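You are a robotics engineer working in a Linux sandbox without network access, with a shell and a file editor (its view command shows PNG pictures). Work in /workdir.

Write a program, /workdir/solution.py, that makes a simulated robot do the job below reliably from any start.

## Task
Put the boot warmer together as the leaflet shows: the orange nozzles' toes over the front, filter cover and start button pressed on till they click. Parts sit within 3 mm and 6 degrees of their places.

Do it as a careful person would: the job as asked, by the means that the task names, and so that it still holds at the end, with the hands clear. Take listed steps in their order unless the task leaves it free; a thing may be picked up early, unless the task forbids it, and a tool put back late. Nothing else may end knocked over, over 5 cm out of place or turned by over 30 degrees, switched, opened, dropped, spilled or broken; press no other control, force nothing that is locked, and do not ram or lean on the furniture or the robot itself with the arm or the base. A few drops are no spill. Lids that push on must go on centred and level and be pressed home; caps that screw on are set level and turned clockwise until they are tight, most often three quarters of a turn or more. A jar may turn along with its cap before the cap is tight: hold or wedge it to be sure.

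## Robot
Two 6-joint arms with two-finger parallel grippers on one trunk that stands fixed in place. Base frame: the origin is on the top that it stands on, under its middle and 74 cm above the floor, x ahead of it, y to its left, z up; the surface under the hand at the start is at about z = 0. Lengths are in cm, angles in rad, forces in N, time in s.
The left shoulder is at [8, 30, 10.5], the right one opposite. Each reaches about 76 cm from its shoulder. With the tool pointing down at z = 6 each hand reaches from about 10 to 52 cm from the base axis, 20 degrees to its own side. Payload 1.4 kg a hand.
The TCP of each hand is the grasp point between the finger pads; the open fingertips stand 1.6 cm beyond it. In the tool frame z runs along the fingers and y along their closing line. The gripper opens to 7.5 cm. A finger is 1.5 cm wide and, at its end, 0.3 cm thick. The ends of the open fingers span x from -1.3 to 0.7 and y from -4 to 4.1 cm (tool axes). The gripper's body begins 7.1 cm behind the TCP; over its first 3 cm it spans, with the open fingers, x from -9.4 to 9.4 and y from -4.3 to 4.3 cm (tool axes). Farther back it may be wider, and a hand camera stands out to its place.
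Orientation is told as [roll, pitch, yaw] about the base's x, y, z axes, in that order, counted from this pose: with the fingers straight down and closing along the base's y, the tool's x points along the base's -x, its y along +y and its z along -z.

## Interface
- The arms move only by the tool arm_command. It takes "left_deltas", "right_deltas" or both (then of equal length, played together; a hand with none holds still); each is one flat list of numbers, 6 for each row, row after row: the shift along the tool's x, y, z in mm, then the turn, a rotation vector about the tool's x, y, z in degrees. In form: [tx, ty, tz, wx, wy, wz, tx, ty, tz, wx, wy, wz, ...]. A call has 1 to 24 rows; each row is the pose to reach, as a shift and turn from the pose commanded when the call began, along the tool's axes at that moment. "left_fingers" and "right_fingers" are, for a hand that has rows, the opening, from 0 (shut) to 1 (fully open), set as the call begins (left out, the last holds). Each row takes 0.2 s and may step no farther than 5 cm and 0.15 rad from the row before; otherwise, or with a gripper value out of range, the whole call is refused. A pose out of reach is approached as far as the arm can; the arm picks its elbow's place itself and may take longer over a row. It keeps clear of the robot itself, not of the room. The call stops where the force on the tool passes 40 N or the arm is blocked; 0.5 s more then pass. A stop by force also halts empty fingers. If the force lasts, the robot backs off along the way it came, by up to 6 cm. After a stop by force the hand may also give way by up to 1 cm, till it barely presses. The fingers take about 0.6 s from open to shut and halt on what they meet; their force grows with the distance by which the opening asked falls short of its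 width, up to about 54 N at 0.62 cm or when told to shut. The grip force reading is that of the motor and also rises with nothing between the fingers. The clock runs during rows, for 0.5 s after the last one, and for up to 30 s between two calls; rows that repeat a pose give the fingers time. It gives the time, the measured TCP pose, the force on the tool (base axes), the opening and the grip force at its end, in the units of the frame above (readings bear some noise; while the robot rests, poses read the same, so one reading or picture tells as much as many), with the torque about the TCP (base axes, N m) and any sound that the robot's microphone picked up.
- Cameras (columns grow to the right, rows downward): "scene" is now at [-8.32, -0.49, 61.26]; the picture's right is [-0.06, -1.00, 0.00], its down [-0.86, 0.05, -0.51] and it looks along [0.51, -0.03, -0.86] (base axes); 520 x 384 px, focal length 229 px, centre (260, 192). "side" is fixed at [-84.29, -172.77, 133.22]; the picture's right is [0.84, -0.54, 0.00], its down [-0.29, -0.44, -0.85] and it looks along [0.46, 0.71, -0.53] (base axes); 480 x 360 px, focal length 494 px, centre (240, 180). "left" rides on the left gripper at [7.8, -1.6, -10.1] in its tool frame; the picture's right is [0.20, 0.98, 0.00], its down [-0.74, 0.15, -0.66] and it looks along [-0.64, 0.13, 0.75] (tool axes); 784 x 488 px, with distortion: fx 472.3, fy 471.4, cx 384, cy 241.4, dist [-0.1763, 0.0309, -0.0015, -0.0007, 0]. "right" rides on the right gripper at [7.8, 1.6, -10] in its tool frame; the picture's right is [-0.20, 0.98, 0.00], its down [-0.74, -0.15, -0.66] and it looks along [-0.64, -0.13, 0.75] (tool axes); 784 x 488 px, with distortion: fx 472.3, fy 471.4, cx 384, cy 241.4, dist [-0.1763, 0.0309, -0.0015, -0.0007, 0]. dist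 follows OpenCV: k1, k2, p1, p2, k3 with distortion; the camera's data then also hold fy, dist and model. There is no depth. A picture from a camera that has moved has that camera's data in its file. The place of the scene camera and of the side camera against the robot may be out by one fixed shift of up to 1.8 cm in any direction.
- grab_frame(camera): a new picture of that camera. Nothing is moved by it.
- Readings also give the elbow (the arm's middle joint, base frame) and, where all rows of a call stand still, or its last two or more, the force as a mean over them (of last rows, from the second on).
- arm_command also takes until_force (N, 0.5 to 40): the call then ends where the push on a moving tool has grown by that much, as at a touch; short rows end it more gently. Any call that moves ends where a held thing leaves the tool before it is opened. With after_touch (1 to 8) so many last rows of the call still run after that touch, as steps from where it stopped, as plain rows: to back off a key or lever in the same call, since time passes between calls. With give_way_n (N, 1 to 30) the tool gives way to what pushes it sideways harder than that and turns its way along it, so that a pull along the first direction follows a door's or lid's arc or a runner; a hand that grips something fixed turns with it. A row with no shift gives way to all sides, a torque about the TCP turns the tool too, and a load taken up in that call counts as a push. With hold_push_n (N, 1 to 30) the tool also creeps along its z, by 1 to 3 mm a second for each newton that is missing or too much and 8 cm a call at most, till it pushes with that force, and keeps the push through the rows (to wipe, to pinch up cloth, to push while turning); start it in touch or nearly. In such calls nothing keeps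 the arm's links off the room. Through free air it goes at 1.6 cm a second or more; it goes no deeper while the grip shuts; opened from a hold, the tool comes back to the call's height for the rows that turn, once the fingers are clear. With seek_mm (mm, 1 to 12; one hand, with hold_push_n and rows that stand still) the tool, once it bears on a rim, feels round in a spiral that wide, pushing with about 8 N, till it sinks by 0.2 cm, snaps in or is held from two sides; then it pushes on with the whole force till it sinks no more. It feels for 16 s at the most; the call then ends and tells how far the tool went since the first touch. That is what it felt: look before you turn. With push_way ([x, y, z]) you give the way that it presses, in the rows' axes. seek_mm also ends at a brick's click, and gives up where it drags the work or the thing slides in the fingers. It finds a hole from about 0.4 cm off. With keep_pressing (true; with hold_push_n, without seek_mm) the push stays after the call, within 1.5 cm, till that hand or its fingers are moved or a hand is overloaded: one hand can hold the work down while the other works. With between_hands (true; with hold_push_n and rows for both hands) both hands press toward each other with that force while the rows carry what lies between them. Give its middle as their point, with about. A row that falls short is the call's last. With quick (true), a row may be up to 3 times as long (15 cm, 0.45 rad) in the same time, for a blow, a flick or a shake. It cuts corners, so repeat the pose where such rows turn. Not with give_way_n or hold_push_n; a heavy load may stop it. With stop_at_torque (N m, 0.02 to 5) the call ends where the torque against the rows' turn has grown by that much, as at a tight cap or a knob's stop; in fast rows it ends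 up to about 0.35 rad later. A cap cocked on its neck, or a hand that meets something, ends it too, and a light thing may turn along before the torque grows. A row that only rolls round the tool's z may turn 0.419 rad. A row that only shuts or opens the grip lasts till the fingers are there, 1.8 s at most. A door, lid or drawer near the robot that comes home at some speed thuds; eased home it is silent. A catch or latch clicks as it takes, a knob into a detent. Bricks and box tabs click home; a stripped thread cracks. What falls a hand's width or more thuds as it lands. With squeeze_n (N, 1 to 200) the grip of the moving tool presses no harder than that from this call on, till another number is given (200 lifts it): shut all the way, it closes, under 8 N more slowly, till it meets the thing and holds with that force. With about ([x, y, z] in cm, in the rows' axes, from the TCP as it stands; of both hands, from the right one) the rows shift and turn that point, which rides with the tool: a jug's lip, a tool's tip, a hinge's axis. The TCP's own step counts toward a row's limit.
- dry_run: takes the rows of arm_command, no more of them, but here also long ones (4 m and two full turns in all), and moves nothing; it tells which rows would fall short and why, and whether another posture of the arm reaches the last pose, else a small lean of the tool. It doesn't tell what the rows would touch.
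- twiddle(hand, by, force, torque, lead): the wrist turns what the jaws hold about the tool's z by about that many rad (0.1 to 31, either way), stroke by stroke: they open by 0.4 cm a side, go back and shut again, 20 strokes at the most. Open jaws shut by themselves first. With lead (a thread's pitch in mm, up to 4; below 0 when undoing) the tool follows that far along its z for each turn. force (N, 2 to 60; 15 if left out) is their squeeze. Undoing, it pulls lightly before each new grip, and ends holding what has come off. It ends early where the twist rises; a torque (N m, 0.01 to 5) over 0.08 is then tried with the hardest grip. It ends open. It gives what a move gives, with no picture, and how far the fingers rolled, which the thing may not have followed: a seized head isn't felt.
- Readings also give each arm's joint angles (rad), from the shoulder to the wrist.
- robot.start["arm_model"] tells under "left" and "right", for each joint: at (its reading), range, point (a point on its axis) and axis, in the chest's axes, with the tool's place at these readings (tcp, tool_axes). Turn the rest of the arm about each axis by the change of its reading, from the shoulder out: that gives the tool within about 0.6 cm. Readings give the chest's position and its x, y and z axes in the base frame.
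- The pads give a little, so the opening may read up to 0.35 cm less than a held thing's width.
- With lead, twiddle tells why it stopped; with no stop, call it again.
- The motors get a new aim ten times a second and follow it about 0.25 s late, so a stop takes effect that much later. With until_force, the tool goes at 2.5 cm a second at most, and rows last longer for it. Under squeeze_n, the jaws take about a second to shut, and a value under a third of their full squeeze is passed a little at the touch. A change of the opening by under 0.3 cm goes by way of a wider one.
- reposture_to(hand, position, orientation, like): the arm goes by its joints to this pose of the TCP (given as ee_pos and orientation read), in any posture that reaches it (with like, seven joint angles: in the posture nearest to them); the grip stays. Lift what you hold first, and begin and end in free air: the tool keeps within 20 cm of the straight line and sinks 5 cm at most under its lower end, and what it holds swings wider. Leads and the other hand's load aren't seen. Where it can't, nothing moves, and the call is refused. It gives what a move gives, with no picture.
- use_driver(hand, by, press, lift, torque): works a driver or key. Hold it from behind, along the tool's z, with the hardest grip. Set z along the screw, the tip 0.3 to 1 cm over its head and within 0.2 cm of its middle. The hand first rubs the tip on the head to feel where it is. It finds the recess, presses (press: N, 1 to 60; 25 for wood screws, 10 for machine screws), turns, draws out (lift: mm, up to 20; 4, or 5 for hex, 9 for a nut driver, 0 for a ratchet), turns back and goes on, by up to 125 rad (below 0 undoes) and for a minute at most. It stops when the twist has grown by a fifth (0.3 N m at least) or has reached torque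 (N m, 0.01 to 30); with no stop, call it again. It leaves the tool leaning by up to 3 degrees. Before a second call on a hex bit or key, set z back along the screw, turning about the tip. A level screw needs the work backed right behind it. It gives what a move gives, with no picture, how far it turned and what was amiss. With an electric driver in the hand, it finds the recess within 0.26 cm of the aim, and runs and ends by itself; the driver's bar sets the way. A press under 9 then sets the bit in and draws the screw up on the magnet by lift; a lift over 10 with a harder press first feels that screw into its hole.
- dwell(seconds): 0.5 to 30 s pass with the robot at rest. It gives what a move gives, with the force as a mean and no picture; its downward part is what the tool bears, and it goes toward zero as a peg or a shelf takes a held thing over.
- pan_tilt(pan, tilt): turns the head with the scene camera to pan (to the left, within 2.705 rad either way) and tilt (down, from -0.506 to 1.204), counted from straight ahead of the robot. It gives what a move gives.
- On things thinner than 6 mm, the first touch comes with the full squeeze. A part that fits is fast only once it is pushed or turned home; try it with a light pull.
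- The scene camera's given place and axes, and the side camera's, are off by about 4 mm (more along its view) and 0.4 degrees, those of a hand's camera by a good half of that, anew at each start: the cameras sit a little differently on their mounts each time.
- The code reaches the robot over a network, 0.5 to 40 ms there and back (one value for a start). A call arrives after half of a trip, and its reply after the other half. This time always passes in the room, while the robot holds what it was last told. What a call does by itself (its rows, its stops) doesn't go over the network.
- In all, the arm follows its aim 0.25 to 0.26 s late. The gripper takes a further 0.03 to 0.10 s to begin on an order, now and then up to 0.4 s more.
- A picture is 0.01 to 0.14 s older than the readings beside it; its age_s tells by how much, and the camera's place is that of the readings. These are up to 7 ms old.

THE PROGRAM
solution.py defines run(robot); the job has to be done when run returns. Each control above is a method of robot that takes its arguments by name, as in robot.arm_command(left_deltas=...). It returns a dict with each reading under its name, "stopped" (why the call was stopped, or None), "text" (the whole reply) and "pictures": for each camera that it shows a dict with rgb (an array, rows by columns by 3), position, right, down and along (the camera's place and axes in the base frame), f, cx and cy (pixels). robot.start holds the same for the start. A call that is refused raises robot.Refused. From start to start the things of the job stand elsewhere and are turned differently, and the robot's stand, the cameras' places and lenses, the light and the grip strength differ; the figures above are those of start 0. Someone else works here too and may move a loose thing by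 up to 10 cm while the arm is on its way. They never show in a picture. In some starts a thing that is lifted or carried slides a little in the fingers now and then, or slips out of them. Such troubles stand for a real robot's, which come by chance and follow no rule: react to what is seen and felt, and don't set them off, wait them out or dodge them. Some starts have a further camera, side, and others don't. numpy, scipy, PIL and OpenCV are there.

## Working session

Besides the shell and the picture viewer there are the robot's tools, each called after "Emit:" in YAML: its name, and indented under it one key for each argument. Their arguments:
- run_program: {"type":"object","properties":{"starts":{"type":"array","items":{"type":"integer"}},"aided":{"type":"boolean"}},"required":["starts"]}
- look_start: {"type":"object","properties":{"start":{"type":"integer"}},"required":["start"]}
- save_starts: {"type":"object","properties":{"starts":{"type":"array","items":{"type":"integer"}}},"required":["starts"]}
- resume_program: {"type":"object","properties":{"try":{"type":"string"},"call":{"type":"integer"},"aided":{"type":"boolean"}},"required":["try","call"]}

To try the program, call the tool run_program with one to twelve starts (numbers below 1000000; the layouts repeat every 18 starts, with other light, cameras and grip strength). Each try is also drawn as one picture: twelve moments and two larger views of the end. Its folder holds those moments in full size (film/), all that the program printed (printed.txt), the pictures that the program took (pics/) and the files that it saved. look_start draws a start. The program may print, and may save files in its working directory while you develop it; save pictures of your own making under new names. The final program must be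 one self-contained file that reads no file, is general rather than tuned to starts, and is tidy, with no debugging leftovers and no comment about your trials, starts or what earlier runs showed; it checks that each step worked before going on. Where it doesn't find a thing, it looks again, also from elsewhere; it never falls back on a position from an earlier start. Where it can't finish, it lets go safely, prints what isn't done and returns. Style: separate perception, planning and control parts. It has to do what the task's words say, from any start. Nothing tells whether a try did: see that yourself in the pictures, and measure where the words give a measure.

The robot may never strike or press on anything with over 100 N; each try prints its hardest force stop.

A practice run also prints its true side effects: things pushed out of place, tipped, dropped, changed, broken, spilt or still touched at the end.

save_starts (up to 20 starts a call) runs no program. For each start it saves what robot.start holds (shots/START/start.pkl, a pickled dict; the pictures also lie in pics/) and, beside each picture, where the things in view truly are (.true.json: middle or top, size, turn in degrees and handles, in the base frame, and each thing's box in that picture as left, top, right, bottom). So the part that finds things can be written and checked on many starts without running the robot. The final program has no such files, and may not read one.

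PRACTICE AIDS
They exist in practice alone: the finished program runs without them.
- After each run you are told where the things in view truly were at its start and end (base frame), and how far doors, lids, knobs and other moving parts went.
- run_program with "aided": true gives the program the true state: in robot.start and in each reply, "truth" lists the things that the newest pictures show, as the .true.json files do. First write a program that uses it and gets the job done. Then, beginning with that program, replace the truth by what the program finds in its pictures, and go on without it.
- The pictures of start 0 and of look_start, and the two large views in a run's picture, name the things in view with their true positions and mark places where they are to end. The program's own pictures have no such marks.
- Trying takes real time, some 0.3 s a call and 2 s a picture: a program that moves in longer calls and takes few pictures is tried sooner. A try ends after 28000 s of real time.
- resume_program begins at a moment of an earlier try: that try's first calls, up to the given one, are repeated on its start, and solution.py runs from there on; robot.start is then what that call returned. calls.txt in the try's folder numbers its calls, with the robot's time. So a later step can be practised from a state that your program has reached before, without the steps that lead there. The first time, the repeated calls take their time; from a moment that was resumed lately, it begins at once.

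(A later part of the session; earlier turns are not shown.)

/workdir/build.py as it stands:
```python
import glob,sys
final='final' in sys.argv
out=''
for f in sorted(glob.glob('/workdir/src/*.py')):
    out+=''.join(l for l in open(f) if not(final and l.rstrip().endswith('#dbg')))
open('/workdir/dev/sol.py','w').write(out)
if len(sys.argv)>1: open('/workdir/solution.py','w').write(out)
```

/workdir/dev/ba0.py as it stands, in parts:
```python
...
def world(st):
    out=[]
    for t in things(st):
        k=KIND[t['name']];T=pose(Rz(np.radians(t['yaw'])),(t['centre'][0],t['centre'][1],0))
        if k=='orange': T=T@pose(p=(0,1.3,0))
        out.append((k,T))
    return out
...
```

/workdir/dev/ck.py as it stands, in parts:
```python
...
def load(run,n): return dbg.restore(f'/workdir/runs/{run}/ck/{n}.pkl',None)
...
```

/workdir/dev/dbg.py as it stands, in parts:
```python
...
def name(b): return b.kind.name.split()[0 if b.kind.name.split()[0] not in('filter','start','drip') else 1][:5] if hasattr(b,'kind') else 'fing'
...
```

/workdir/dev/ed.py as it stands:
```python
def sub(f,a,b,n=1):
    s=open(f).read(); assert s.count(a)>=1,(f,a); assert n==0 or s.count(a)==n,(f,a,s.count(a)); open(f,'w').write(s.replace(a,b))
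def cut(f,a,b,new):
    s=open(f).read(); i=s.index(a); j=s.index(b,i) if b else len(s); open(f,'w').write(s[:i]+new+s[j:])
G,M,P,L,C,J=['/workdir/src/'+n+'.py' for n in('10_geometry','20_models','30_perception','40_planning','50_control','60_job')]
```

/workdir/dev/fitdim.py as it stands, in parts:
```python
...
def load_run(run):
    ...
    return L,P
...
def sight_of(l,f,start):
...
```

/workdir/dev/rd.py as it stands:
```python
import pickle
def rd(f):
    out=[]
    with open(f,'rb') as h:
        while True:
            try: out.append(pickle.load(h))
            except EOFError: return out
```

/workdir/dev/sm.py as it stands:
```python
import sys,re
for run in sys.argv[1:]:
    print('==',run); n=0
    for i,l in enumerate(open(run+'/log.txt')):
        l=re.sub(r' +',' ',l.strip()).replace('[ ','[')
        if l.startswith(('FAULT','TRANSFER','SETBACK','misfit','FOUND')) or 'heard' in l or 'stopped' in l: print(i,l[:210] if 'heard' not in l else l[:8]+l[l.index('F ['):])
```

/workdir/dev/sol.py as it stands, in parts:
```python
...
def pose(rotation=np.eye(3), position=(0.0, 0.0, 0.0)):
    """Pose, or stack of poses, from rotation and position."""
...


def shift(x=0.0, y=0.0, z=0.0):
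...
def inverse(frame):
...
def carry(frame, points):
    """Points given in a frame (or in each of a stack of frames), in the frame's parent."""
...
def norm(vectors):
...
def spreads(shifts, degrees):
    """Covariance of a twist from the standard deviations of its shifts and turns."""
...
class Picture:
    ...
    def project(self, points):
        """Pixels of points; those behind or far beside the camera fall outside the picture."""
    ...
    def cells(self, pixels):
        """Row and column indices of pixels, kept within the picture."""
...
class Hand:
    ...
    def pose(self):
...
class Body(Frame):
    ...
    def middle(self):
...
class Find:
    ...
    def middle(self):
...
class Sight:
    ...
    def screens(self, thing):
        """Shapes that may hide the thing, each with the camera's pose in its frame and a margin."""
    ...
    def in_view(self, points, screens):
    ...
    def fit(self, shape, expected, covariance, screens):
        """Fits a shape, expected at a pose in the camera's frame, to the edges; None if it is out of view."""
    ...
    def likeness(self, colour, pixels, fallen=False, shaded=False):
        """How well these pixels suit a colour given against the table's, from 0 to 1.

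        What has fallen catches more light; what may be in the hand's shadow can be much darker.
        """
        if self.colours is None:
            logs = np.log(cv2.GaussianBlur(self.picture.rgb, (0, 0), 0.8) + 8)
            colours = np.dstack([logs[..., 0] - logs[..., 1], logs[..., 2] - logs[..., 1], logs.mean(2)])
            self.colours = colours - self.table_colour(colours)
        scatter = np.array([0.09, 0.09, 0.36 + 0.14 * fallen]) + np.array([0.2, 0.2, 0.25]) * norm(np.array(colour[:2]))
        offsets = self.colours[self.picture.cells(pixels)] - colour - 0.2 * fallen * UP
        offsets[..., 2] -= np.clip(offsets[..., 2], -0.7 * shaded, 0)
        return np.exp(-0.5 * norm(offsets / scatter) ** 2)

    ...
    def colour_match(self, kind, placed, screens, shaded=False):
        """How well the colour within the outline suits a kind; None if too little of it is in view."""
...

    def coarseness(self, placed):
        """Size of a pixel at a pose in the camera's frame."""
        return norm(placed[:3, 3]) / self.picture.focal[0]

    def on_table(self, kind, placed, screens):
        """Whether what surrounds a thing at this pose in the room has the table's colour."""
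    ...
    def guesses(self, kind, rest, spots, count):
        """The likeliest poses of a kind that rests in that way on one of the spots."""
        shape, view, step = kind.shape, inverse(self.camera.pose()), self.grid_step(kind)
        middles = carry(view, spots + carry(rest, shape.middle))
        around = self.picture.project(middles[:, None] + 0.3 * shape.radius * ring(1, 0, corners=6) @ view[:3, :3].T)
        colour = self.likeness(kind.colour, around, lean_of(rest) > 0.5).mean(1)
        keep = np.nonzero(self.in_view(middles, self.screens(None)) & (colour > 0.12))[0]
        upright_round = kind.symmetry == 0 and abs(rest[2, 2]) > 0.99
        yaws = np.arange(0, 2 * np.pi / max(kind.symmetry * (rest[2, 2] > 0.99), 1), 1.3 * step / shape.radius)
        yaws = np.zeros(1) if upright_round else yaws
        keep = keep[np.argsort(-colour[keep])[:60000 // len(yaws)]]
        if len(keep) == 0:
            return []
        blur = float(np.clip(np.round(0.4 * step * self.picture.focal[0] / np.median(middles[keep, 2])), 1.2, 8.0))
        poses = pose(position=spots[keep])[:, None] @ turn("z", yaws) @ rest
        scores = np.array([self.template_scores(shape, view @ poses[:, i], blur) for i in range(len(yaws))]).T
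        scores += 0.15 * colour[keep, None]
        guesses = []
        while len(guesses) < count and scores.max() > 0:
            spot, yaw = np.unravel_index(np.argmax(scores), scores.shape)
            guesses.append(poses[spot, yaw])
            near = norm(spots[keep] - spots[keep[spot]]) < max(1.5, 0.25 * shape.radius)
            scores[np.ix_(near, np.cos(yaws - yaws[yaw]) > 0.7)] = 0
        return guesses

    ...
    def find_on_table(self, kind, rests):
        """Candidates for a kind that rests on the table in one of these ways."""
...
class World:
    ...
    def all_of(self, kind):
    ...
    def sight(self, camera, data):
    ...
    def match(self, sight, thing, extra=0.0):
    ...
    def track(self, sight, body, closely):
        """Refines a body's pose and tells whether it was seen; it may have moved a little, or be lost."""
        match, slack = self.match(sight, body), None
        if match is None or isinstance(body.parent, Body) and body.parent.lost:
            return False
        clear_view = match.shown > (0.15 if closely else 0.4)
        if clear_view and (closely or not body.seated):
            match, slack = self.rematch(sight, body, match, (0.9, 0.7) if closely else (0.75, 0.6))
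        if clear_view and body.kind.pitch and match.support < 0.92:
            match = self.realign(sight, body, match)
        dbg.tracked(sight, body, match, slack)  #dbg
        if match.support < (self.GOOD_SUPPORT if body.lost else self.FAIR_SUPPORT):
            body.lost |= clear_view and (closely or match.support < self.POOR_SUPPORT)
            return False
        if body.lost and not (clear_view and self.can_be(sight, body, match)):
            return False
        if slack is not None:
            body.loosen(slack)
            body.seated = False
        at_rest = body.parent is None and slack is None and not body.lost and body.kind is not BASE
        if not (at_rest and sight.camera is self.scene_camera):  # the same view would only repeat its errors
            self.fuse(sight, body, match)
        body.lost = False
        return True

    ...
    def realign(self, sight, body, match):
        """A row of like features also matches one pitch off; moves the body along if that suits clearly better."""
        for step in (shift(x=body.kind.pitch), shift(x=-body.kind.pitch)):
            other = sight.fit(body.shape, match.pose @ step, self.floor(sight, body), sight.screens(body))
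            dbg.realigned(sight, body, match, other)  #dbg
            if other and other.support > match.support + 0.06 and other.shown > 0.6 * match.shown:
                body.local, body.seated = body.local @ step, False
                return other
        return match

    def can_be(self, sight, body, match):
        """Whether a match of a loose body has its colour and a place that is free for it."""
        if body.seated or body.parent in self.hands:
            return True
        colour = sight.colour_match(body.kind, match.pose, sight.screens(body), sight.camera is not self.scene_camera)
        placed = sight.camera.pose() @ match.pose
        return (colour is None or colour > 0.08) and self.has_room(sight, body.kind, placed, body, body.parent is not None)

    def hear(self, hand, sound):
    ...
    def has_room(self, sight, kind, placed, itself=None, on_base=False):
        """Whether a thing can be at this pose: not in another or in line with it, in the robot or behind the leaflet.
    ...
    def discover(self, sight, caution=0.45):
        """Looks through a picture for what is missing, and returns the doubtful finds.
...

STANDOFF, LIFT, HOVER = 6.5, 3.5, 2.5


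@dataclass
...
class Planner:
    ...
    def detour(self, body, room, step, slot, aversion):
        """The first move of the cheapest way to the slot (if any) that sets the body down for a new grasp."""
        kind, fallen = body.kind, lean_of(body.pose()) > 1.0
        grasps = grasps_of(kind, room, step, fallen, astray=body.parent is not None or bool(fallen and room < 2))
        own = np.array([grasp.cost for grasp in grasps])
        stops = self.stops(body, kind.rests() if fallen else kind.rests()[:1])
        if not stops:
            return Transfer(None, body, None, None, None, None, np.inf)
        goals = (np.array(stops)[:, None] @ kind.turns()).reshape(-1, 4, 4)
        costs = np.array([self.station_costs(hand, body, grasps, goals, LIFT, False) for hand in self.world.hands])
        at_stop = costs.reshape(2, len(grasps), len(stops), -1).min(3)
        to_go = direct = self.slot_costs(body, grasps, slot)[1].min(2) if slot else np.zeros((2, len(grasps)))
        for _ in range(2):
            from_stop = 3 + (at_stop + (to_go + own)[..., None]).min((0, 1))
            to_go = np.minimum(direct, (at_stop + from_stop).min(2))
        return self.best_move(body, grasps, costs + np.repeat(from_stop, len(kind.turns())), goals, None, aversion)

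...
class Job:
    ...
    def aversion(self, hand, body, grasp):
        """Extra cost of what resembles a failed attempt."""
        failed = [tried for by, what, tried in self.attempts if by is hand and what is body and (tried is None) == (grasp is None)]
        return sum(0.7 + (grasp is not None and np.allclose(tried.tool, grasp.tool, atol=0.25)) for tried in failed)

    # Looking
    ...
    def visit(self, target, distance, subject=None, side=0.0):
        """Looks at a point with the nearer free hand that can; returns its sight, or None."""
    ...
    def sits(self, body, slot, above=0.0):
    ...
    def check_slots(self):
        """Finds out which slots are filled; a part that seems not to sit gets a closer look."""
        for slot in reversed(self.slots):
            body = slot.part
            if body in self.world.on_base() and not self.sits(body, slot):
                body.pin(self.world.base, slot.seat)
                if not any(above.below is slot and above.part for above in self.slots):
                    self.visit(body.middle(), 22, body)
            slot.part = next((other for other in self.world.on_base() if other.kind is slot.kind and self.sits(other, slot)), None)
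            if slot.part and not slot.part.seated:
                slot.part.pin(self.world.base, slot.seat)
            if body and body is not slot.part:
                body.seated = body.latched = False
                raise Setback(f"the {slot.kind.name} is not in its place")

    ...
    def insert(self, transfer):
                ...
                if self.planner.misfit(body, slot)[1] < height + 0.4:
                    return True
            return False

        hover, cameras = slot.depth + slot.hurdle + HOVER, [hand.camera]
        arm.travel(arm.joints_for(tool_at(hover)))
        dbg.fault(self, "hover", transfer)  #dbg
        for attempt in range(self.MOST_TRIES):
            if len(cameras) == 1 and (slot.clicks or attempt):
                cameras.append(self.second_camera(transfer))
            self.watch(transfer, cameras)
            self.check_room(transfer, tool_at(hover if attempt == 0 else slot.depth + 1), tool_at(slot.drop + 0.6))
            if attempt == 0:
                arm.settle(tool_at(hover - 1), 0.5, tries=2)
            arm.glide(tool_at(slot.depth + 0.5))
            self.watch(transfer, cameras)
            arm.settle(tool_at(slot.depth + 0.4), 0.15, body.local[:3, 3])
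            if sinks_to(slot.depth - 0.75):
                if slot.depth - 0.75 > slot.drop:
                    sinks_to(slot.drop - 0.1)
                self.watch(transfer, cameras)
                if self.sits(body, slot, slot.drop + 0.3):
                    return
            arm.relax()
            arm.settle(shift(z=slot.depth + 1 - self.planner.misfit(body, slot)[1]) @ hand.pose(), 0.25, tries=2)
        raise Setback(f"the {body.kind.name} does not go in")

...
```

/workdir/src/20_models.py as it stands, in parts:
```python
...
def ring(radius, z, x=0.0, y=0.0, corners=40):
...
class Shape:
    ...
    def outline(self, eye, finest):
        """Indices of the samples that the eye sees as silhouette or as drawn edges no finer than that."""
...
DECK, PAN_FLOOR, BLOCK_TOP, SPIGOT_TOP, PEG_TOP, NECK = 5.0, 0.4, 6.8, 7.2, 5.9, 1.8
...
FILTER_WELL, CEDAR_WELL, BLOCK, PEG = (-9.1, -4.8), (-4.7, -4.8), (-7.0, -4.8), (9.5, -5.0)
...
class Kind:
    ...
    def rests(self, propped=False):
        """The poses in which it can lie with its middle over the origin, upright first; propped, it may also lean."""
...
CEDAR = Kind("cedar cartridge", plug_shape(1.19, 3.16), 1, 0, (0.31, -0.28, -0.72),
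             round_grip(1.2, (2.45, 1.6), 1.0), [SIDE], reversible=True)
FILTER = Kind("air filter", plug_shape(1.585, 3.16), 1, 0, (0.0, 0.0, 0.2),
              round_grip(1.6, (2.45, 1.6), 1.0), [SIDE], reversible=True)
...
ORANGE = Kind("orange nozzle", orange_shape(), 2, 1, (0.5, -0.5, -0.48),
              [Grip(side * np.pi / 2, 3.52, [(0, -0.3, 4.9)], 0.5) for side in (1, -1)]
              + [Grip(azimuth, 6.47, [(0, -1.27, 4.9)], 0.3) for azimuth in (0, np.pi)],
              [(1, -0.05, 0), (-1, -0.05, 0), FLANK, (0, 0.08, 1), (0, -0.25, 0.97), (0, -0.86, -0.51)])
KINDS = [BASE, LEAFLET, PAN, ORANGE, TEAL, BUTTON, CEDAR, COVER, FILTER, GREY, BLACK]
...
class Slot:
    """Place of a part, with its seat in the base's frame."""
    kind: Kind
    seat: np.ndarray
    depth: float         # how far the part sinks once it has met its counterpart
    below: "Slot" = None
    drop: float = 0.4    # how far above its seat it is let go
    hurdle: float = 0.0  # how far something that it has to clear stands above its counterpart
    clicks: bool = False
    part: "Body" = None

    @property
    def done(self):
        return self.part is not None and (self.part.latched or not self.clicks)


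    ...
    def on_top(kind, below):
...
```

```bash
cd /workdir && sed -n '8,100p' runs/023_start160/log.txt | grep -E "LOOK|FOUND" | cut -c1-230; sed -n '174,215p' runs/023_start160/log.txt | grep -E "LOOK|misfit" | cut -c1-250
```

```text
#7 LOOK 0 scene  
FOUND base[ 39.2 -23.2   3.4]t0 pan[37.8 -3.1  0.8]t0 leafl[ 64.3 -24.6  12.5]t0 teal[37.1 12.8  3.4]t0 teal[ 36.7 -43.9   3.4]t0 butto[36.4 19.7  0.8]t0 grey[ 49.1 -50.4   5.1]t0 orang[ 29.4 -53.2   3.2]t0 cedar[ 25.3 -60.6   1.6
#9 LOOK 1 right fing:0.97/0.4 fing:0.99/0.4 base:0.88/0.7 pan:0.82/0.4 orang:0.99/0.2 grey:0.98/1.0 teal:1.00/1.0 cover:0.90/0.2 grey:0.92/1.0 grey:0.92/0.4 | err base[ 0.08 -0.01 -0.14]t0/0.1 grey[ 34.6  -17.12  -0.05]t0/0.0 blac
#11 LOOK 2 right fing:0.60/0.6 fing:0.72/0.6 base:0.93/0.7 pan:0.91/0.4 orang:0.92/0.9 grey:0.93/0.2 | err base[ 0.01 -0.06 -0.14]t0/0.1 grey[ 34.52 -17.17  -0.05]t0/0.0 black[-3.94 37.71 -0.05]t0/0.0
#13 LOOK 3 right fing:0.58/0.6 fing:0.71/0.6 base:0.86/0.6 pan:0.99/0.2 teal:1.00/0.2 cover:1.00/0.1 orang:0.90/0.9 cedar:0.85/0.2 | err base[-0.01 -0.08 -0.14]t0/0.1 grey[ 34.52 -17.2   -0.05]t0/0.0 black[-3.94 37.71 -0.05]t0/0.0
#16 LOOK 4 left fing:0.63/0.6 fing:0.67/0.6 pan:0.90/0.3 base:0.68/0.8* grey:0.97/1.0 cover:1.00/0.1 orang:0.91/1.0 cedar:0.96/1.0 | err base[ 0.04 -0.5  -0.13]t0/0.2 grey[ 34.43 -17.25  -0.05]t0/0.0 black[-3.93 37.69 -0.05]t0/0.0
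#18 LOOK 5 left fing:0.73/0.5 fing:0.58/0.6 base:0.84/0.8 pan:0.96/0.5* teal:0.94/0.5 cover:0.72/0.6 orang:0.91/1.0 cedar:0.94/0.7 | err base[ 0.03 -0.46 -0.14]t0/0.2 grey[ 34.43 -17.33  -0.06]t0/0.0 black[-3.93 37.66 -0.05]t0/0.0
#20 LOOK 6 left fing:0.75/0.5 fing:0.54/0.6 pan:0.89/0.1 base:0.85/0.9 grey:0.95/0.9 cover:0.74/0.6 teal:0.83/0.4 cedar:0.96/0.2 | err base[ 0.   -0.46 -0.13]t0/0.2 grey[ 34.44 -17.29  -0.05]t0/0.0 black[-3.94 37.68 -0.05]t0/0.0
#23 LOOK 7 left fing:0.75/0.5 fing:0.58/0.6 base:0.88/0.8 grey:0.88/1.0 grey:0.96/0.8 cover:0.90/0.4 black:0.90/0.6 orang:0.92/1.0 cedar:0.93/1.0 | err base[ 0.   -0.41 -0.13]t0/0.2
FOUND grey[ 14.4 -33.6   5.2]t0 black[ 11.8 -47.5   3.6]t0 MISSING ['air filter']
#26 LOOK 8 right base:0.90/0.3 orang:0.85/1.0 teal:0.92/0.9 grey:0.97/1.0 cover:0.89/0.8 cedar:0.91/0.9 | err base[-0.06 -0.25 -0.12]t0/0.2
FOUND MISSING ['air filter']
#29 LOOK 9 left base:0.90/0.8 black:0.90/0.6 grey:0.96/1.0 grey:0.97/0.8 cover:0.79/0.8 teal:0.90/0.6 orang:0.95/0.5 black:0.91/0.7 cedar:0.96/0.7 | err base[-0.04 -0.22 -0.12]t0/0.2
FOUND MISSING ['air filter']
#32 LOOK 10 left  | err base[-0.04 -0.22 -0.12]t0/0.2
FOUND MISSING ['air filter']
#35 LOOK 11 right orang:0.96/0.2 teal:0.98/0.6 butto:0.98/0.8 | err base[-0.05 -0.23 -0.12]t0/0.2
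FOUND MISSING ['air filter']
#38 LOOK 12 left base:0.86/0.4 grey:0.95/0.9 grey:0.98/1.0 black:0.86/0.3 teal:0.99/0.6 cover:0.85/0.8 orang:0.92/1.0 cedar:0.97/1.0 | err base[-0.05 -0.23 -0.12]t0/0.2
FOUND MISSING ['air filter']
#42 LOOK 13 left  | err base[-0.05 -0.23 -0.12]t0/0.2
FOUND MISSING ['air filter']
#46 LOOK 14 left pan:0.85/0.3 base:0.93/0.4 orang:0.93/0.2 black:0.93/1.0 grey:1.00/0.1 cover:0.86/0.8 orang:0.88/0.6 teal:0.90/0.5 | err base[ 0.02 -0.18 -0.13]t0/0.2
FOUND MISSING ['air filter']
#50 LOOK 15 right grey:0.96/0.9 orang:0.88/0.8 cover:0.97/1.0 cedar:0.97/0.8 | err base[ 0.03 -0.18 -0.13]t0/0.2
FOUND MISSING ['air filter']
#52 LOOK 16 right black:0.88/0.8 orang:0.91/1.0 cover:0.71/0.8 cedar:0.91/1.0 | err base[ 0.02 -0.18 -0.13]t0/0.2
FOUND MISSING ['air filter']
#55 LOOK 17 left grey:0.96/1.0 grey:0.87/0.1 | err base[ 0.02 -0.18 -0.13]t0/0.2
FOUND MISSING ['air filter']
#57 LOOK 18 left pan:0.84/0.8 base:0.85/0.4 orang:0.91/0.9 grey:0.93/0.4 grey:0.95/1.0 teal:0.97/1.0 grey:1.00/0.2 butto:0.97/1.0 orang:0.97/0.4 cedar:0.94/1.0 | err base[ 0.02 -0.18 -0.13]t0/0.2
FOUND MISSING ['air filter']
#60 LOOK 19 right pan:0.97/0.6 base:0.83/0.4 orang:0.87/0.2 grey:0.95/0.3 teal:0.96/0.5 grey:0.92/0.8 | err base[-0.02 -0.19 -0.13]t0/0.1
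#62 LOOK 20 right pan:0.95/0.7 base:0.75/0.2 orang:0.80/0.2 grey:0.94/0.2 grey:0.89/0.5 | err base[-0.01 -0.18 -0.13]t0/0.1
#66 LOOK 21 right pan:0.89/0.7* base:0.87/0.2 orang:0.84/0.1 grey:0.90/0.6 grey:0.94/0.4 | err base[-0.01 -0.18 -0.14]t0/0.1 pan[-0.07 -0.17 -0.06]t1/1.6
#68 LOOK 22 right pan:0.92/0.7 base:0.93/0.3 grey:0.88/0.7 orang:0.92/0.2 grey:0.78/1.0 teal:0.98/0.2 | err base[-0.02 -0.14 -0.14]t0/0.1 pan[ 0.02 -0.14 -0.04]t2/2.5
#70 LOOK 23 right base:0.96/0.2 pan:0.91/0.7 grey:0.82/0.6 orang:0.91/0.1 grey:0.86/1.0 teal:0.96/0.3 | err base[-0.05 -0.1  -0.14]t0/0.1 pan[ 0.06 -0.13  0.01]t0/0.1
#75 LOOK 24 right base:0.81/0.5 pan:0.89/0.5 grey:0.89/0.7 grey:0.78/0.8 teal:0.99/0.4 | err base[-0.02 -0.06 -0.14]t0/0.1 pan[ 0.05 -0.03 -0.05]t1/0.5
#78 LOOK 25 right base:0.87/0.5 pan:0.95/0.5 grey:0.93/0.9 grey:0.86/1.0 teal:1.00/1.0 | err base[-0.03 -0.15 -0.14]t0/0.1
#80 LOOK 26 scene base:0.86/0.9 pan:0.92/0.9 grey:0.89/0.6 black:0.92/1.0 grey:0.93/1.0 orang:0.89/1.0 grey:0.92/1.0 grey:0.97/1.0 cover:0.93/1.0 black:0.85/0.1 teal:0.99/1.0 orang:0.97/1.0 teal:0.99/1.0 air:0.96/1.0 butto:0.98/1.
FOUND air[ 19.8 -45.3   1.6]t0 MISSING []
#146 LOOK 46 scene base:0.81/0.9 pan:0.93/0.9 grey:0.87/0.6 black:0.93/1.0 grey:0.92/1.0 orang:0.90/1.0 grey:0.91/1.0 grey:0.96/1.0 cover:0.94/1.0 black:0.78/0.1 teal:0.98/1.0 orang:0.97/1.0 teal:0.97/1.0 air:0.99/0.6 cedar:0.93/0.6 | err base[ 0.12 
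#148 LOOK 47 right base:0.85/0.5 pan:0.94/0.7 grey:0.94/0.3 orang:0.92/1.0 grey:0.98/1.0 teal:0.95/0.8 cover:0.93/0.7 air:0.93/0.3 cedar:0.91/0.6 | err base[ 0.1  -0.11 -0.14]t0/0.1 butto[ 0.28  3.99 -5.06]t180/0.0 LOST:butto
#151 LOOK 48 left base:0.87/0.4 pan:0.97/0.6 grey:0.95/0.8 grey:0.99/0.8 cedar:0.95/0.6 teal:0.87/0.5 cover:0.76/0.8 black:0.94/0.7 orang:0.92/0.8 butto:0.95/1.0 | err base[ 0.1  -0.12 -0.14]t0/0.1
#154 LOOK 49 right base:0.93/0.2 pan:0.96/0.4 orang:0.88/0.7 teal:0.99/0.8 cover:0.95/1.0 butto:0.93/1.0 | err base[ 0.08 -0.12 -0.14]t0/0.1
#156 LOOK 50 right base:0.85/0.2 pan:0.96/0.4 teal:0.96/0.7 orang:0.86/0.5 cover:0.96/1.0 butto:0.93/1.0 | err base[ 0.08 -0.13 -0.14]t0/0.1
#160 LOOK 51 right base:0.88/0.2 pan:0.98/0.4 teal:0.98/0.9 orang:0.86/0.5 cover:0.96/1.0 butto:0.98/0.5 | err base[ 0.07 -0.13 -0.13]t0/0.1 butto[ 0.05 -0.14  0.26]t177/1.3
#163 LOOK 52 right base:0.89/0.3 pan:0.96/0.4 teal:0.99/1.0 grey:1.00/0.1 orang:0.95/0.2 butto:0.99/0.5 cover:0.96/0.9 | err base[ 0.06 -0.13 -0.13]t0/0.1 butto[ 0.04 -0.13  0.2 ]t177/0.9
#164 LOOK 53 left base:0.84/0.5 pan:0.91/0.6 air:0.91/0.3 grey:0.96/0.8 cedar:0.87/0.6 grey:0.89/0.4 teal:0.95/0.2 cover:0.84/0.5 orang:0.84/0.8 black:0.97/1.0 butto:0.87/0.6 | err base[ 0.05 -0.12 -0.13]t0/0.1 butto[ 0.09 -0.14  0.14]t177/1.7
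#167 LOOK 54 right base:0.84/0.2 pan:0.95/0.4 teal:0.99/1.0 orang:0.97/0.1 cover:0.95/0.8 butto:0.95/0.5 | err base[ 0.05 -0.14 -0.13]t0/0.1 butto[ 0.09 -0.18  0.17]t176/0.1
#168 LOOK 55 left base:0.84/0.5 pan:0.93/0.6 air:0.91/0.3 grey:0.96/0.8 cedar:0.89/0.6 grey:0.91/0.4 cover:0.83/0.4 orang:0.79/0.6 black:0.97/1.0 butto:0.86/0.6 | err base[ 0.04 -0.13 -0.13]t0/0.1 butto[ 0.11 -0.18  0.14]t176/0.1
#174 LOOK 56 right base:0.84/0.2 pan:0.96/0.4 teal:0.99/1.0 orang:0.97/0.1 cover:0.96/0.9 butto:0.97/0.5 | err base[ 0.03 -0.12 -0.13]t0/0.1 butto[ 0.04 -0.09  0.14]t177/0.3
#175 LOOK 57 left base:0.85/0.5 pan:0.94/0.6 air:0.95/0.3 grey:0.96/0.8 cedar:0.89/0.6 grey:0.93/0.4 cover:0.82/0.4 orang:0.86/0.6 black:0.97/1.0 butto:0.85/0.6 | err base[ 0.03 -0.11 -0.13]t0/0.1 butto[ 0.1  -0.1   0.08]t177/0.8
#177 LOOK 58 right base:0.84/0.2 pan:0.95/0.4 teal:0.99/1.0 orang:0.97/0.1 cover:0.97/0.9 butto:0.97/0.5 | err base[ 0.02 -0.13 -0.13]t0/0.1 butto[ 0.06 -0.09  0.13]t177/0.3
#178 LOOK 59 left base:0.85/0.5 pan:0.94/0.6 air:0.94/0.3 grey:0.96/0.8 cedar:0.90/0.6 grey:0.92/0.4 cover:0.81/0.4 orang:0.87/0.6 black:0.98/1.0 butto:0.90/0.6 | err base[ 0.02 -0.12 -0.13]t0/0.1 butto[ 0.09 -0.09  0.09]t177/0.5
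```

```bash
cd /workdir/dev && cat > t_y.py <<'E'
from fitdim import *
dbg.LOG[0]=open('/dev/null','w')
start=pickle.load(open('/workdir/shots/0/start.pkl','rb'))
L,Pp=load_run('/workdir/runs/023_start160'); tiles=[]
for n in (7,8,9,12,14,15,16):
    W,s=sight_of(L[n],Pp[n],start); dbg.CAND.clear()
    T=shift(19.8,-45.3,0); Pc=inverse(s.camera.pose())@T
    m=s.fit(FILTER.shape,Pc,spreads(.4,.5),s.screens(None))
    f=s.find_on_table(FILTER,FILTER.rests()[:1])
    f=[x for x in f if norm(x.middle()[:2]-T[:2,3])<2]
    print(n,m and (round(m.support,2),round(m.shown,2),s.colour_match(FILTER,m.pose,s.screens(None)),s.on_table(FILTER,T,s.screens(None)),round(s.coarseness(m.pose),3)),[round(x.merit,2) for x in f],[(round(c[2],2),round(c[4],2),round(c[5],2)) for c in dbg.CAND if norm(c[1][:2,3]-T[:2,3])<2])
    u=s.picture.project(carry(Pc,FILTER.shape.middle)).astype(int)
    im=np.pad(s.picture.rgb.astype('uint8'),((200,200),(200,200),(0,0)))[u[1]+130:u[1]+270,u[0]+130:u[0]+270]
    if im.shape[:2]==(140,140): tiles.append(im[::-1,::-1,::-1])
cv2.imwrite('/workdir/v/a.png',np.hstack(tiles))
E
python3 t_y.py
```

```text
7 (0.96, np.float64(1.0), np.float64(0.12688063105438255), np.True_, np.float64(0.116)) [] []
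8 None [] []
9 (0.96, np.float64(1.0), np.float64(0.13773399513082035), np.True_, np.float64(0.122)) [] []
12 (0.94, np.float64(1.0), np.float64(0.17357577961113269), np.True_, np.float64(0.096)) [] []
14 None [] []
15 None [] []
16 (0.64, np.float64(0.82), np.float64(0.27578445840982346), np.True_, np.float64(0.073)) [] []
```

View /workdir/v/a.png

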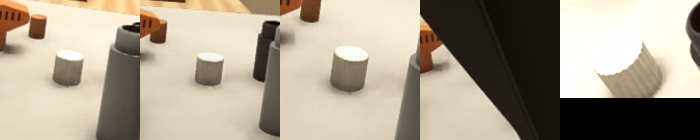

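```bash
cd /workdir/dev && cat > t_y.py <<'E'
from fitdim import *
import collections
dbg.LOG[0]=open('/dev/null','w')
start=pickle.load(open('/workdir/shots/0/start.pkl','rb'))
D=collections.defaultdict(list)
for run in sorted(glob.glob('/workdir/runs/01[689]*')+glob.glob('/workdir/runs/02[03]*')):
    try: L,Pp=load_run(run)
    except Exception as e: continue
    for l,f in list(zip(L,Pp))[1:16]:
        W,s=sight_of(l,f,start)
        for b in W.bodies:
            if b.kind.grips and not b.lost and abs(b.pose()[2,3])<0.3:
                Pc=inverse(s.camera.pose())@b.pose(); sc=s.screens(b); sh=b.shape
                inner=carry(Pc,sh.middle+0.7*(sh.skin-sh.middle))
                if s.in_view(inner,sc).mean()<0.9: continue
                c=s.colour_match(b.kind,Pc,sc); col=s.colours[s.picture.cells(s.picture.project(inner))]
                mid=carry(Pc,sh.middle); ar=s.picture.project(mid+0.3*sh.radius*ring(1,0,corners=6)@inverse(s.camera.pose())[:3,:3].T)
                D[b.kind.name,l['cam']=='scene'].append([c,s.likeness(b.kind.colour,ar).mean(),*np.median(col,0),np.percentile(col[:,2],15),np.percentile(col[:,2],85)])
pickle.dump(dict(D),open('/workdir/v/col.pkl','wb'))
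for (k,sc),v in sorted(D.items()):
    v=np.array(v); p=lambda i:np.percentile(v[:,i],[2,50,98]).round(2)
    print(f"{k:16s}{'S' if sc else 'H'} n{len(v)} match",p(0),'ring',p(1),f'<.12:{(v[:,1]<.12).mean():.2f}','rg',p(2),'bg',p(3),'lum',p(4),next(x.colour for x in KINDS if x.name==k)) if not sc or k=='air filter' else None
E
python3 t_y.py
```

```text
air filter      H n93 match [0.01 0.27 0.65] ring [0.01 0.1  0.7 ] <.12:0.54 rg [0.01 0.02 0.05] bg [-0.1  -0.07 -0.02] lum [-0.99 -0.55  0.03] (0.0, 0.0, 0.2)
air filter      S n29 match [0.38 0.62 0.82] ring [0.42 0.69 0.96] <.12:0.00 rg [-0.1  -0.01  0.01] bg [-0.02 -0.    0.07] lum [-0.07  0.16  0.28] (0.0, 0.0, 0.2)
black tube      H n79 match [0.5  0.85 0.94] ring [0.53 0.89 0.97] <.12:0.00 rg [-0.02 -0.01  0.02] bg [-0.02  0.01  0.03] lum [-1.83 -1.47 -1.22] (0.0, -0.01, -1.44)
cedar cartridge H n80 match [0.33 0.59 0.78] ring [0.29 0.57 0.81] <.12:0.00 rg [0.35 0.38 0.43] bg [-0.39 -0.35 -0.33] lum [-1.39 -1.08 -0.81] (0.31, -0.28, -0.72)
drip pan        H n15 match [0.56 0.65 0.77] ring [0.03 0.26 0.41] <.12:0.40 rg [-0.36 -0.31 -0.25] bg [0.37 0.42 0.47] lum [-0.99 -0.83 -0.66] (-0.27, 0.4, -0.58)
filter cover    H n35 match [0.44 0.65 0.78] ring [0.24 0.59 0.89] <.12:0.00 rg [-0.04 -0.03 -0.01] bg [0.02 0.04 0.06] lum [-0.75 -0.42 -0.14] (-0.03, 0.04, -0.25)
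grey tube       H n243 match [0.54 0.86 0.97] ring [0.62 0.86 0.96] <.12:0.00 rg [-0.04 -0.03 -0.  ] bg [-0.    0.02  0.05] lum [-1.09 -0.75 -0.42] (-0.03, 0.02, -0.68)
orange nozzle   H n88 match [0.28 0.52 0.66] ring [0.29 0.53 0.76] <.12:0.00 rg [0.5  0.56 0.6 ] bg [-0.69 -0.56 -0.45] lum [-1.25 -0.94 -0.64] (0.5, -0.5, -0.48)
start button    H n42 match [0.52 0.82 0.91] ring [0.52 0.85 0.94] <.12:0.00 rg [0.73 0.99 1.09] bg [-0.09 -0.06 -0.04] lum [-1.45 -1.14 -0.56] (0.97, -0.07, -0.88)
teal nozzle     H n158 match [0.52 0.75 0.84] ring [0.41 0.75 0.9 ] <.12:0.01 rg [-0.74 -0.68 -0.54] bg [0.03 0.06 0.1 ] lum [-1.27 -0.99 -0.66] (-0.61, 0.05, -0.92)
```

```bash
cd /workdir/dev && python3 - <<'E'
from ed import *
sub(P,'''        What has fallen catches more light; what may be in the hand's shadow can be much darker.
''','''        What has fallen catches more light; white, and what may be in the hand's shadow, can be much darker.
''')
sub(P,'''np.clip(offsets[..., 2], -0.7 * shaded, 0)''','''np.clip(offsets[..., 2], -0.7 * (shaded or colour[2] > 0), 0)''')
sub(P,'''        around = self.picture.project(middles[:, None] + 0.3 * shape.radius * ring(1, 0, corners=6) @ view[:3, :3].T)
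''','''        inner = ring(min(0.3 * shape.radius, 0.8 * shape.high[1]), 0, corners=6)
        around = self.picture.project(middles[:, None] + inner @ view[:3, :3].T)
''')
sub(P,'''        if clear_view and body.kind.pitch and match.support < 0.92:''','''        if body.kind.pitch and match.shown > 0.5 and match.support < 0.88:''')
sub(P,'''other.support > match.support + 0.06 and''','''other.support > match.support + 0.11 and''')
sub(P,'''        if match.support < (self.GOOD_SUPPORT if body.lost else self.FAIR_SUPPORT):
            body.lost |= clear_view and (closely or match.support < self.POOR_SUPPORT)
            return False
''','''        if body.seated and clear_view and match.support < self.GOOD_SUPPORT:
            body.lost |= not sight.has_colour(body, match)
        if match.support < (self.GOOD_SUPPORT if body.lost else self.FAIR_SUPPORT):
            body.lost |= clear_view and (closely or match.support < self.POOR_SUPPORT)
            return False
''')
sub(P,'''        colour = sight.colour_match(body.kind, match.pose, sight.screens(body), sight.camera is not self.scene_camera)
        placed = sight.camera.pose() @ match.pose
        return (colour is None or colour > 0.08) and self.has_room(sight, body.kind, placed, body, body.parent is not None)
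''','''        placed = sight.camera.pose() @ match.pose
        return sight.has_colour(body, match) and self.has_room(sight, body.kind, placed, body, body.parent is not None)
''')
sub(P,'''    def coarseness(self, placed):''','''    def has_colour(self, body, match):
        """Whether the colour within a match does not speak against the body."""
        colour = self.colour_match(body.kind, match.pose, self.screens(body), self.camera is not self.world.scene_camera)
        return colour is None or colour > 0.07

    def coarseness(self, placed):''')
sub(J,'''        return sum(0.7 + (grasp is not None and np.allclose(tried.tool, grasp.tool, atol=0.25)) for tried in failed)
''','''        total = sum(0.7 + (grasp is not None and np.allclose(tried.tool, grasp.tool, atol=0.25)) for tried in failed)
        return STOP_COST * np.tanh(total / STOP_COST)
''')
sub(J,'''        """Extra cost of what resembles a failed attempt."""''','''        """Extra cost of what resembles a failed attempt; it stays below that of setting a part down on the way."""''')
sub(L,'''STANDOFF, LIFT, HOVER = 6.5, 3.5, 2.5
''','''STANDOFF, LIFT, HOVER = 6.5, 3.5, 2.5
STOP_COST = 3.0
''')
sub(L,'''from_stop = 3 + (at_stop''','''from_stop = STOP_COST + (at_stop''')
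sub(J,'''self.visit(body.middle(), 22, body)''','''self.visit(body.middle(), 19 + body.shape.radius, body)''')
sub(J,'''if self.sits(body, slot, slot.drop + 0.3):''','''if self.sits(body, slot, slot.drop):''')
sub(J,'''(slot.clicks or attempt):''','''(slot.fiddly or attempt):''')
sub(M,'''    clicks: bool = False
''','''    fiddly: bool = False  # it takes a second camera to line the part up
    clicks: bool = False
''')
E
grep -n "def leaflet_steps" -A 20 ../src/20_models.py; cat t_det.py | head -30
```

```text
345:def leaflet_steps():
346-    """The leaflet's steps after the first, each with the slots that it fills in any order."""
347-    def on_top(kind, below):
348-        return Slot(kind, below.seat @ shift(z=below.kind.shape.high[2] - NECK), NECK, below)
349-
350-    pan = Slot(PAN, shift(0, SPIGOTS[0][1], DECK), SPIGOT_TOP - DECK, drop=0.0)
351-    tubes = [Slot(GREY, shift(x, y, DECK + PAN_FLOOR), SPIGOT_TOP - DECK - PAN_FLOOR, pan) for x, y in SPIGOTS]
352-    risers = [on_top(BLACK, tube) for tube in (tubes[0], tubes[3])]
353-    return [[pan],
354-            [Slot(kind, shift(*well, DECK), BLOCK_TOP - DECK) for kind, well in ((CEDAR, CEDAR_WELL), (FILTER, FILTER_WELL))],
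355-            [Slot(BUTTON, shift(*PEG, DECK), PEG_TOP - DECK, drop=0.2, clicks=True),
356-             Slot(COVER, shift(*BLOCK, DECK), BLOCK_TOP - DECK, drop=0.3, hurdle=1.4, clicks=True)],
357-            tubes,
358-            [on_top(TEAL, tube) for tube in tubes[1:3]],
359-            risers,
360-            [on_top(ORANGE, riser) for riser in risers]]
361-
362-
363-def balls_along(start, end, radius):
364-    """Rows of (x, y, z, radius) that cover a rod."""
365-    count = int(np.ceil(norm(np.subtract(end, start)) / (0.8 * radius))) + 1
import sol,pickle,cv2,numpy as np,time,sys,dbg
from sol import *
sys.path.insert(0,'..')
from truth import things
NAME={'boot warmer base':BASE,'drip pan':PAN,'long grey tube':GREY,'short black tube':BLACK,'orange boot nozzle':ORANGE,'teal glove nozzle':TEAL,'air filter':FILTER,'cedar cartridge':CEDAR,'filter cover':COVER,'start button':BUTTON}
def truth_poses(T):
    out=[]
    for t in T:
        if t['name'] not in NAME: continue
        k=NAME[t['name']];P=shift(t['centre'][0],t['centre'][1],0)@turn('z',t['yaw']*DEG)
        if k is ORANGE: P=P@shift(y=1.3)
        out.append((k,P))
    return out
if __name__=='__main__':
    ALL=[]
    for s in map(int,sys.argv[1:]):
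        d=pickle.load(open(f'../shots/{s}/start.pkl','rb')); W=World(d); t=time.time(); dbg.CAND.clear()
        S=W.sight(W.scene_camera,d['pictures']['scene']); dbg.TRACK.clear(); W.see_robot(S); W.discover(S)
        T=truth_poses(things(s)); out=[' '.join(dbg.TRACK),str(np.round(W.base.pose()[:2,3]-T[0][1][:2,3],1))]
        for b in W.bodies:
            if b.kind is LEAFLET: out.append(f'L{np.round(b.pose()[:2,3])}'); continue
            e=[(norm(P[:2,3]-b.pose()[:2,3]),np.degrees(yaw_of(inverse(P)@b.pose()))) for k,P in T if k is b.kind]
            e,a=min(e) if e else (99,0)
            if b.kind.symmetry: a=(a+180/b.kind.symmetry)%(360/b.kind.symmetry)-180/b.kind.symmetry
            else: a=0
            if e>2 or abs(a)>8: out.append(f'BAD {b.kind.name} {np.round(b.pose()[:2,3])} {e:.1f} {a:.0f}')
        print(s,f'{time.time()-t:.1f}s',len(W.bodies),out,'missing',''.join(k.name[:3]+' ' for k in W.missing()))
        for n,P,su,sh,c,m in dbg.CAND:
            ok=any(k.name==n and norm(Q[:2,3]-P[:2,3])<2.4 and (k.symmetry==0 or np.cos(k.symmetry*yaw_of(inverse(Q)@P))>.9) for k,Q in T)
            ALL.append((s,n,ok,su,sh,c,m,P[:2,3]))
```

```bash
cd /workdir/dev && python3 - <<'E'
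from ed import *
sub(M,'''    def on_top(kind, below):
        return Slot(kind, below.seat @ shift(z=below.kind.shape.high[2] - NECK), NECK, below)
''','''    def on_top(kind, below):
        return Slot(kind, below.seat @ shift(z=below.kind.shape.high[2] - NECK), NECK, below, fiddly=kind is ORANGE)

    def in_well(kind, well):
        return Slot(kind, shift(*well, DECK), BLOCK_TOP - DECK, fiddly=True)
''')
sub(M,'''            [Slot(kind, shift(*well, DECK), BLOCK_TOP - DECK) for kind, well in ((CEDAR, CEDAR_WELL), (FILTER, FILTER_WELL))],
''','''            [in_well(CEDAR, CEDAR_WELL), in_well(FILTER, FILTER_WELL)],
''')
sub(M,'''drop=0.2, clicks=True''','''drop=0.2, fiddly=True, clicks=True''')
sub(M,'''hurdle=1.4, clicks=True''','''hurdle=1.4, fiddly=True, clicks=True''')
sub(M,'''    drop: float = 0.4    # how far above its seat it is let go
    hurdle: float = 0.0  # how''','''    drop: float = 0.4     # how far above its seat it is let go
    hurdle: float = 0.0   # how''')
sub(M,'''    depth: float         # how''','''    depth: float          # how''')
E
cd .. && python3 build.py && cd dev && NOSAVE=1 python3 t_det.py $(seq 0 17) 2>&1 | cut -c1-200 | tail -22; cat > t_hd.py <<'E'
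# hand-view detection: remove each kind from the world, see whether it is found again / false finds
from fitdim import *
import collections
dbg.LOG[0]=open('/dev/null','w')
start=pickle.load(open('/workdir/shots/0/start.pkl','rb'))
KS=[k for k in KINDS if k.name.split()[0] in sys.argv[1].split(',')]
R=collections.defaultdict(list)
for run in sorted(sum((glob.glob('/workdir/runs/'+a) for a in sys.argv[2:]),[])):
    try: L,Pp=load_run(run)
    except Exception as e: continue
    for l,f in list(zip(L,Pp))[1:12]:
        if l['cam']=='scene' or len(l['bodies'])<17: continue
        for k in KS:
            W,s=sight_of(l,f,start); own=W.all_of(k)
            if any(b.lost or abs(b.pose()[2,3])>.3 for b in own): continue
            vis=[s.outline(k.shape,inverse(s.camera.pose())@b.pose(),s.screens(b))[1] for b in own]
            W.bodies=[b for b in W.bodies if b.kind is not k]
            W.discover(s)
            got=W.all_of(k)
            for b,v in zip(own,vis):
                ok=any(norm(g.middle()-b.middle())<2.5 for g in got)
                if v>0.8: R[k.name].append(ok); ok or print('miss',k.name,run[-3:],l['n'],round(norm(b.middle()-s.camera.pose()[:3,3])))
            for g in got:
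                if min(norm(g.middle()-b.middle()) for b in own)>2.5: print('FALSE',k.name,run[-3:],l['n'],g.middle().round())
for k,v in R.items(): print(k,sum(v),len(v))
E
python3 t_hd.py air,drip '018*' '023*' '016*'
```

```text
0 6.3s 11 ['fing:0.98/0.6 fing:0.97/0.6', '[ 0.2 -0.2]', 'L[ 54. -13.]'] missing ora ced fil gre bla 
1 5.2s 10 ['fing:0.99/0.6 fing:0.97/0.6', '[0.1 0.2]', 'L[55. 11.]'] missing ora tea sta gre bla 
2 5.6s 12 ['fing:0.98/0.6 fing:0.97/0.6', '[-0.  0.]', 'L[55.  6.]'] missing ced fil gre bla 
3 5.4s 13 ['fing:0.97/0.6 fing:0.95/0.6', '[0.1 0.2]', 'L[55.  2.]'] missing ora sta gre bla 
4 5.5s 11 ['fing:0.96/0.6 fing:0.95/0.6', '[0.2 0.1]', 'L[55.  3.]'] missing ora sta gre bla 
5 6.4s 12 ['fing:0.96/0.6 fing:0.98/0.5', '[ 0.1 -0.2]', 'L[ 55. -15.]'] missing ora ced fil gre bla 
6 5.2s 11 ['fing:0.99/0.6 fing:0.92/0.6', '[ 0.1 -0.1]', 'L[54. -7.]'] missing tea sta gre bla 
7 5.3s 12 ['fing:0.96/0.5 fing:0.96/0.6', '[0. 0.]', 'L[55.  7.]'] missing ora tea sta gre bla 
8 6.1s 11 ['fing:0.99/0.7 fing:0.97/0.7', '[0. 0.]', 'L[54. -4.]'] missing ora tea sta fil bla 
9 6.2s 11 ['fing:0.91/0.7 fing:0.98/0.6', '[0.2 0.1]', 'L[ 50. -16.]'] missing ced fil gre bla 
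10 5.2s 13 ['fing:0.98/0.6 fing:0.96/0.5', '[0.1 0.1]', 'L[53. 20.]'] missing ora tea sta gre 
11 4.7s 13 ['fing:0.98/0.6 fing:0.98/0.5', '[0.1 0.1]', 'L[55. -6.]'] missing ced gre 
12 4.9s 15 ['fing:0.99/0.6 fing:0.95/0.7', '[0.1 0. ]', 'L[56. 16.]'] missing ora bla 
13 5.8s 10 ['fing:0.95/0.5 fing:0.97/0.6', '[0.1 0. ]', 'L[51. -6.]'] missing sta ced fil gre bla 
14 5.8s 13 ['fing:0.96/0.7 fing:0.96/0.7', '[0.1 0. ]', 'L[50. -8.]'] missing ced fil gre 
15 6.2s 10 ['fing:0.93/0.6 fing:0.96/0.7', '[ 0.2 -0. ]', 'L[ 55. -12.]'] missing ora ced fil air gre bla 
16 5.7s 12 ['fing:0.94/0.5 fing:0.95/0.5', '[ 0.2 -0.2]', 'L[ 55. -25.]'] missing ced air gre bla 
17 5.8s 12 ['fing:0.97/0.7 fing:0.98/0.6', '[ 0.2 -0.1]', 'L[ 55. -10.]'] missing ced fil gre bla 
FALSE drip pan 139 1 [13. 18.  1.]
FALSE drip pan 157 9 [27. 18.  1.]
FALSE drip pan 158 11 [27. 11.  1.]
air filter 25 25
drip pan 1 1
```

```bash
cd /workdir && python3 dev/sm.py runs/023_start146 2>/dev/null | grep -n -B12 -A3 "does not go" | cut -c1-160 | head -40; python3 dev/sm.py runs/023_start161 2>/dev/null | grep -B12 -A4 "does not go" | cut -c1-160 | head -40
```

```text
9-73 TRANSFER drip pan right at [17.8 -0.7 6.4] -> table [36. 0. 0.] lean 0 tilt 0 wide 6.7 cost 6.8 real 215s
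10-95 TRANSFER drip pan left at [36. 0. -0.] -> slot [20.5 1.7 5. ] lean 0 tilt 10 wide 7.5 cost 0.2 real 258s
11-112 misfit drip pan 0.08 -0.00 0.3
12-119 TRANSFER cedar cartridge right at [25.7 -41.7 -0. ] -> slot [11.1 5.6 5.4] lean 0 tilt 20 wide 4.6 cost 0.0 real 298s
13-139 misfit cedar cartridge 0.09 0.35 2.9
14-146 TRANSFER air filter right at [30.2 -32. -0. ] -> slot [10.7 10. 5.4] lean 0 tilt 20 wide 5.4 cost 0.0 real 341s
15-155 FAULT lift air filter up 3.7 tilt 15
16-160 SETBACK fault injected
17-165 FOUND air[28.7 -31.9 1.6]t0 MISSING []
18-166 TRANSFER air filter right at [28.7 -31.9 -0. ] -> slot [10.8 10. 5.4] lean 0 tilt 40 wide 5.4 cost 1.1 real 365s
19-184 misfit air filter 0.37 0.61 9.3
20-231 misfit air filter 0.37 0.61 9.6
21:244 SETBACK the air filter does not go in
22-249 TRANSFER air filter right at [10.2 8.1 12.7] -> table [45. -7.5 0. ] lean 0 tilt 41 wide 5.4 cost 6.0 real 475s
23-261 TRANSFER air filter left at [44.9 -7.7 0. ] -> slot [10.8 10. 5.4] lean 0 tilt 30 wide 5.4 cost 0.1 real 493s
24-279 misfit air filter 0.03 0.27 2.9
30 FAULT lift drip pan up 1.2 tilt 19
32 SETBACK the right arm cannot reach that far
36 TRANSFER drip pan right at [27.3 8.1 4. ] -> slot [28.8 -19.7 5. ] lean 0 tilt 8 wide 7.5 cost 0.0 real 73s
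48 misfit drip pan 0.13 0.01 0.4
55 TRANSFER air filter right at [28.2 -35.2 -0. ] -> slot [38.5 -11.2 5.4] lean 0 tilt 20 wide 5.4 cost 0.0 real 101s
110 misfit air filter 0.10 0.17 1.4
118 TRANSFER cedar cartridge right at [43.4 -53.6 -0. ] -> slot [34.1 -10.9 5.4] lean 0 tilt 10 wide 4.6 cost 0.0 real 202s
137 misfit cedar cartridge 0.05 0.25 0.2
144 TRANSFER filter cover right at [25.5 -51.4 -0. ] -> slot [36.4 -11.1 5.3] lean 0 tilt 10 wide 7.5 cost 0.1 real 241s
169 misfit filter cover 0.16 0.56 0.3
183 #166 248F [0 0 7] o0.02 g0 {'heard': 'snap'}
189 TRANSFER start button left at [32.7 26.9 0. ] -> slot [20. -9.8 5.2] lean 0 tilt 20 wide 5.0 cost 0.1 real 315s
264 SETBACK the start button does not go in
269 TRANSFER start button left at [19.7 -9. 12.4] -> slot [20. -9.9 5. ] lean 0 tilt 19 wide 5.0 cost 0.0 real 428s
323 misfit start button 0.08 0.17 0.0
337 #313 397F [0 0 13] o0.0 g0 {'heard': 'snap'}
343 TRANSFER grey tube right at [49.6 -27.5 0. ] -> slot [39.7 -20.4 5.8] lean 0 tilt 20 wide 6.2 cost 0.0 real 534s
```

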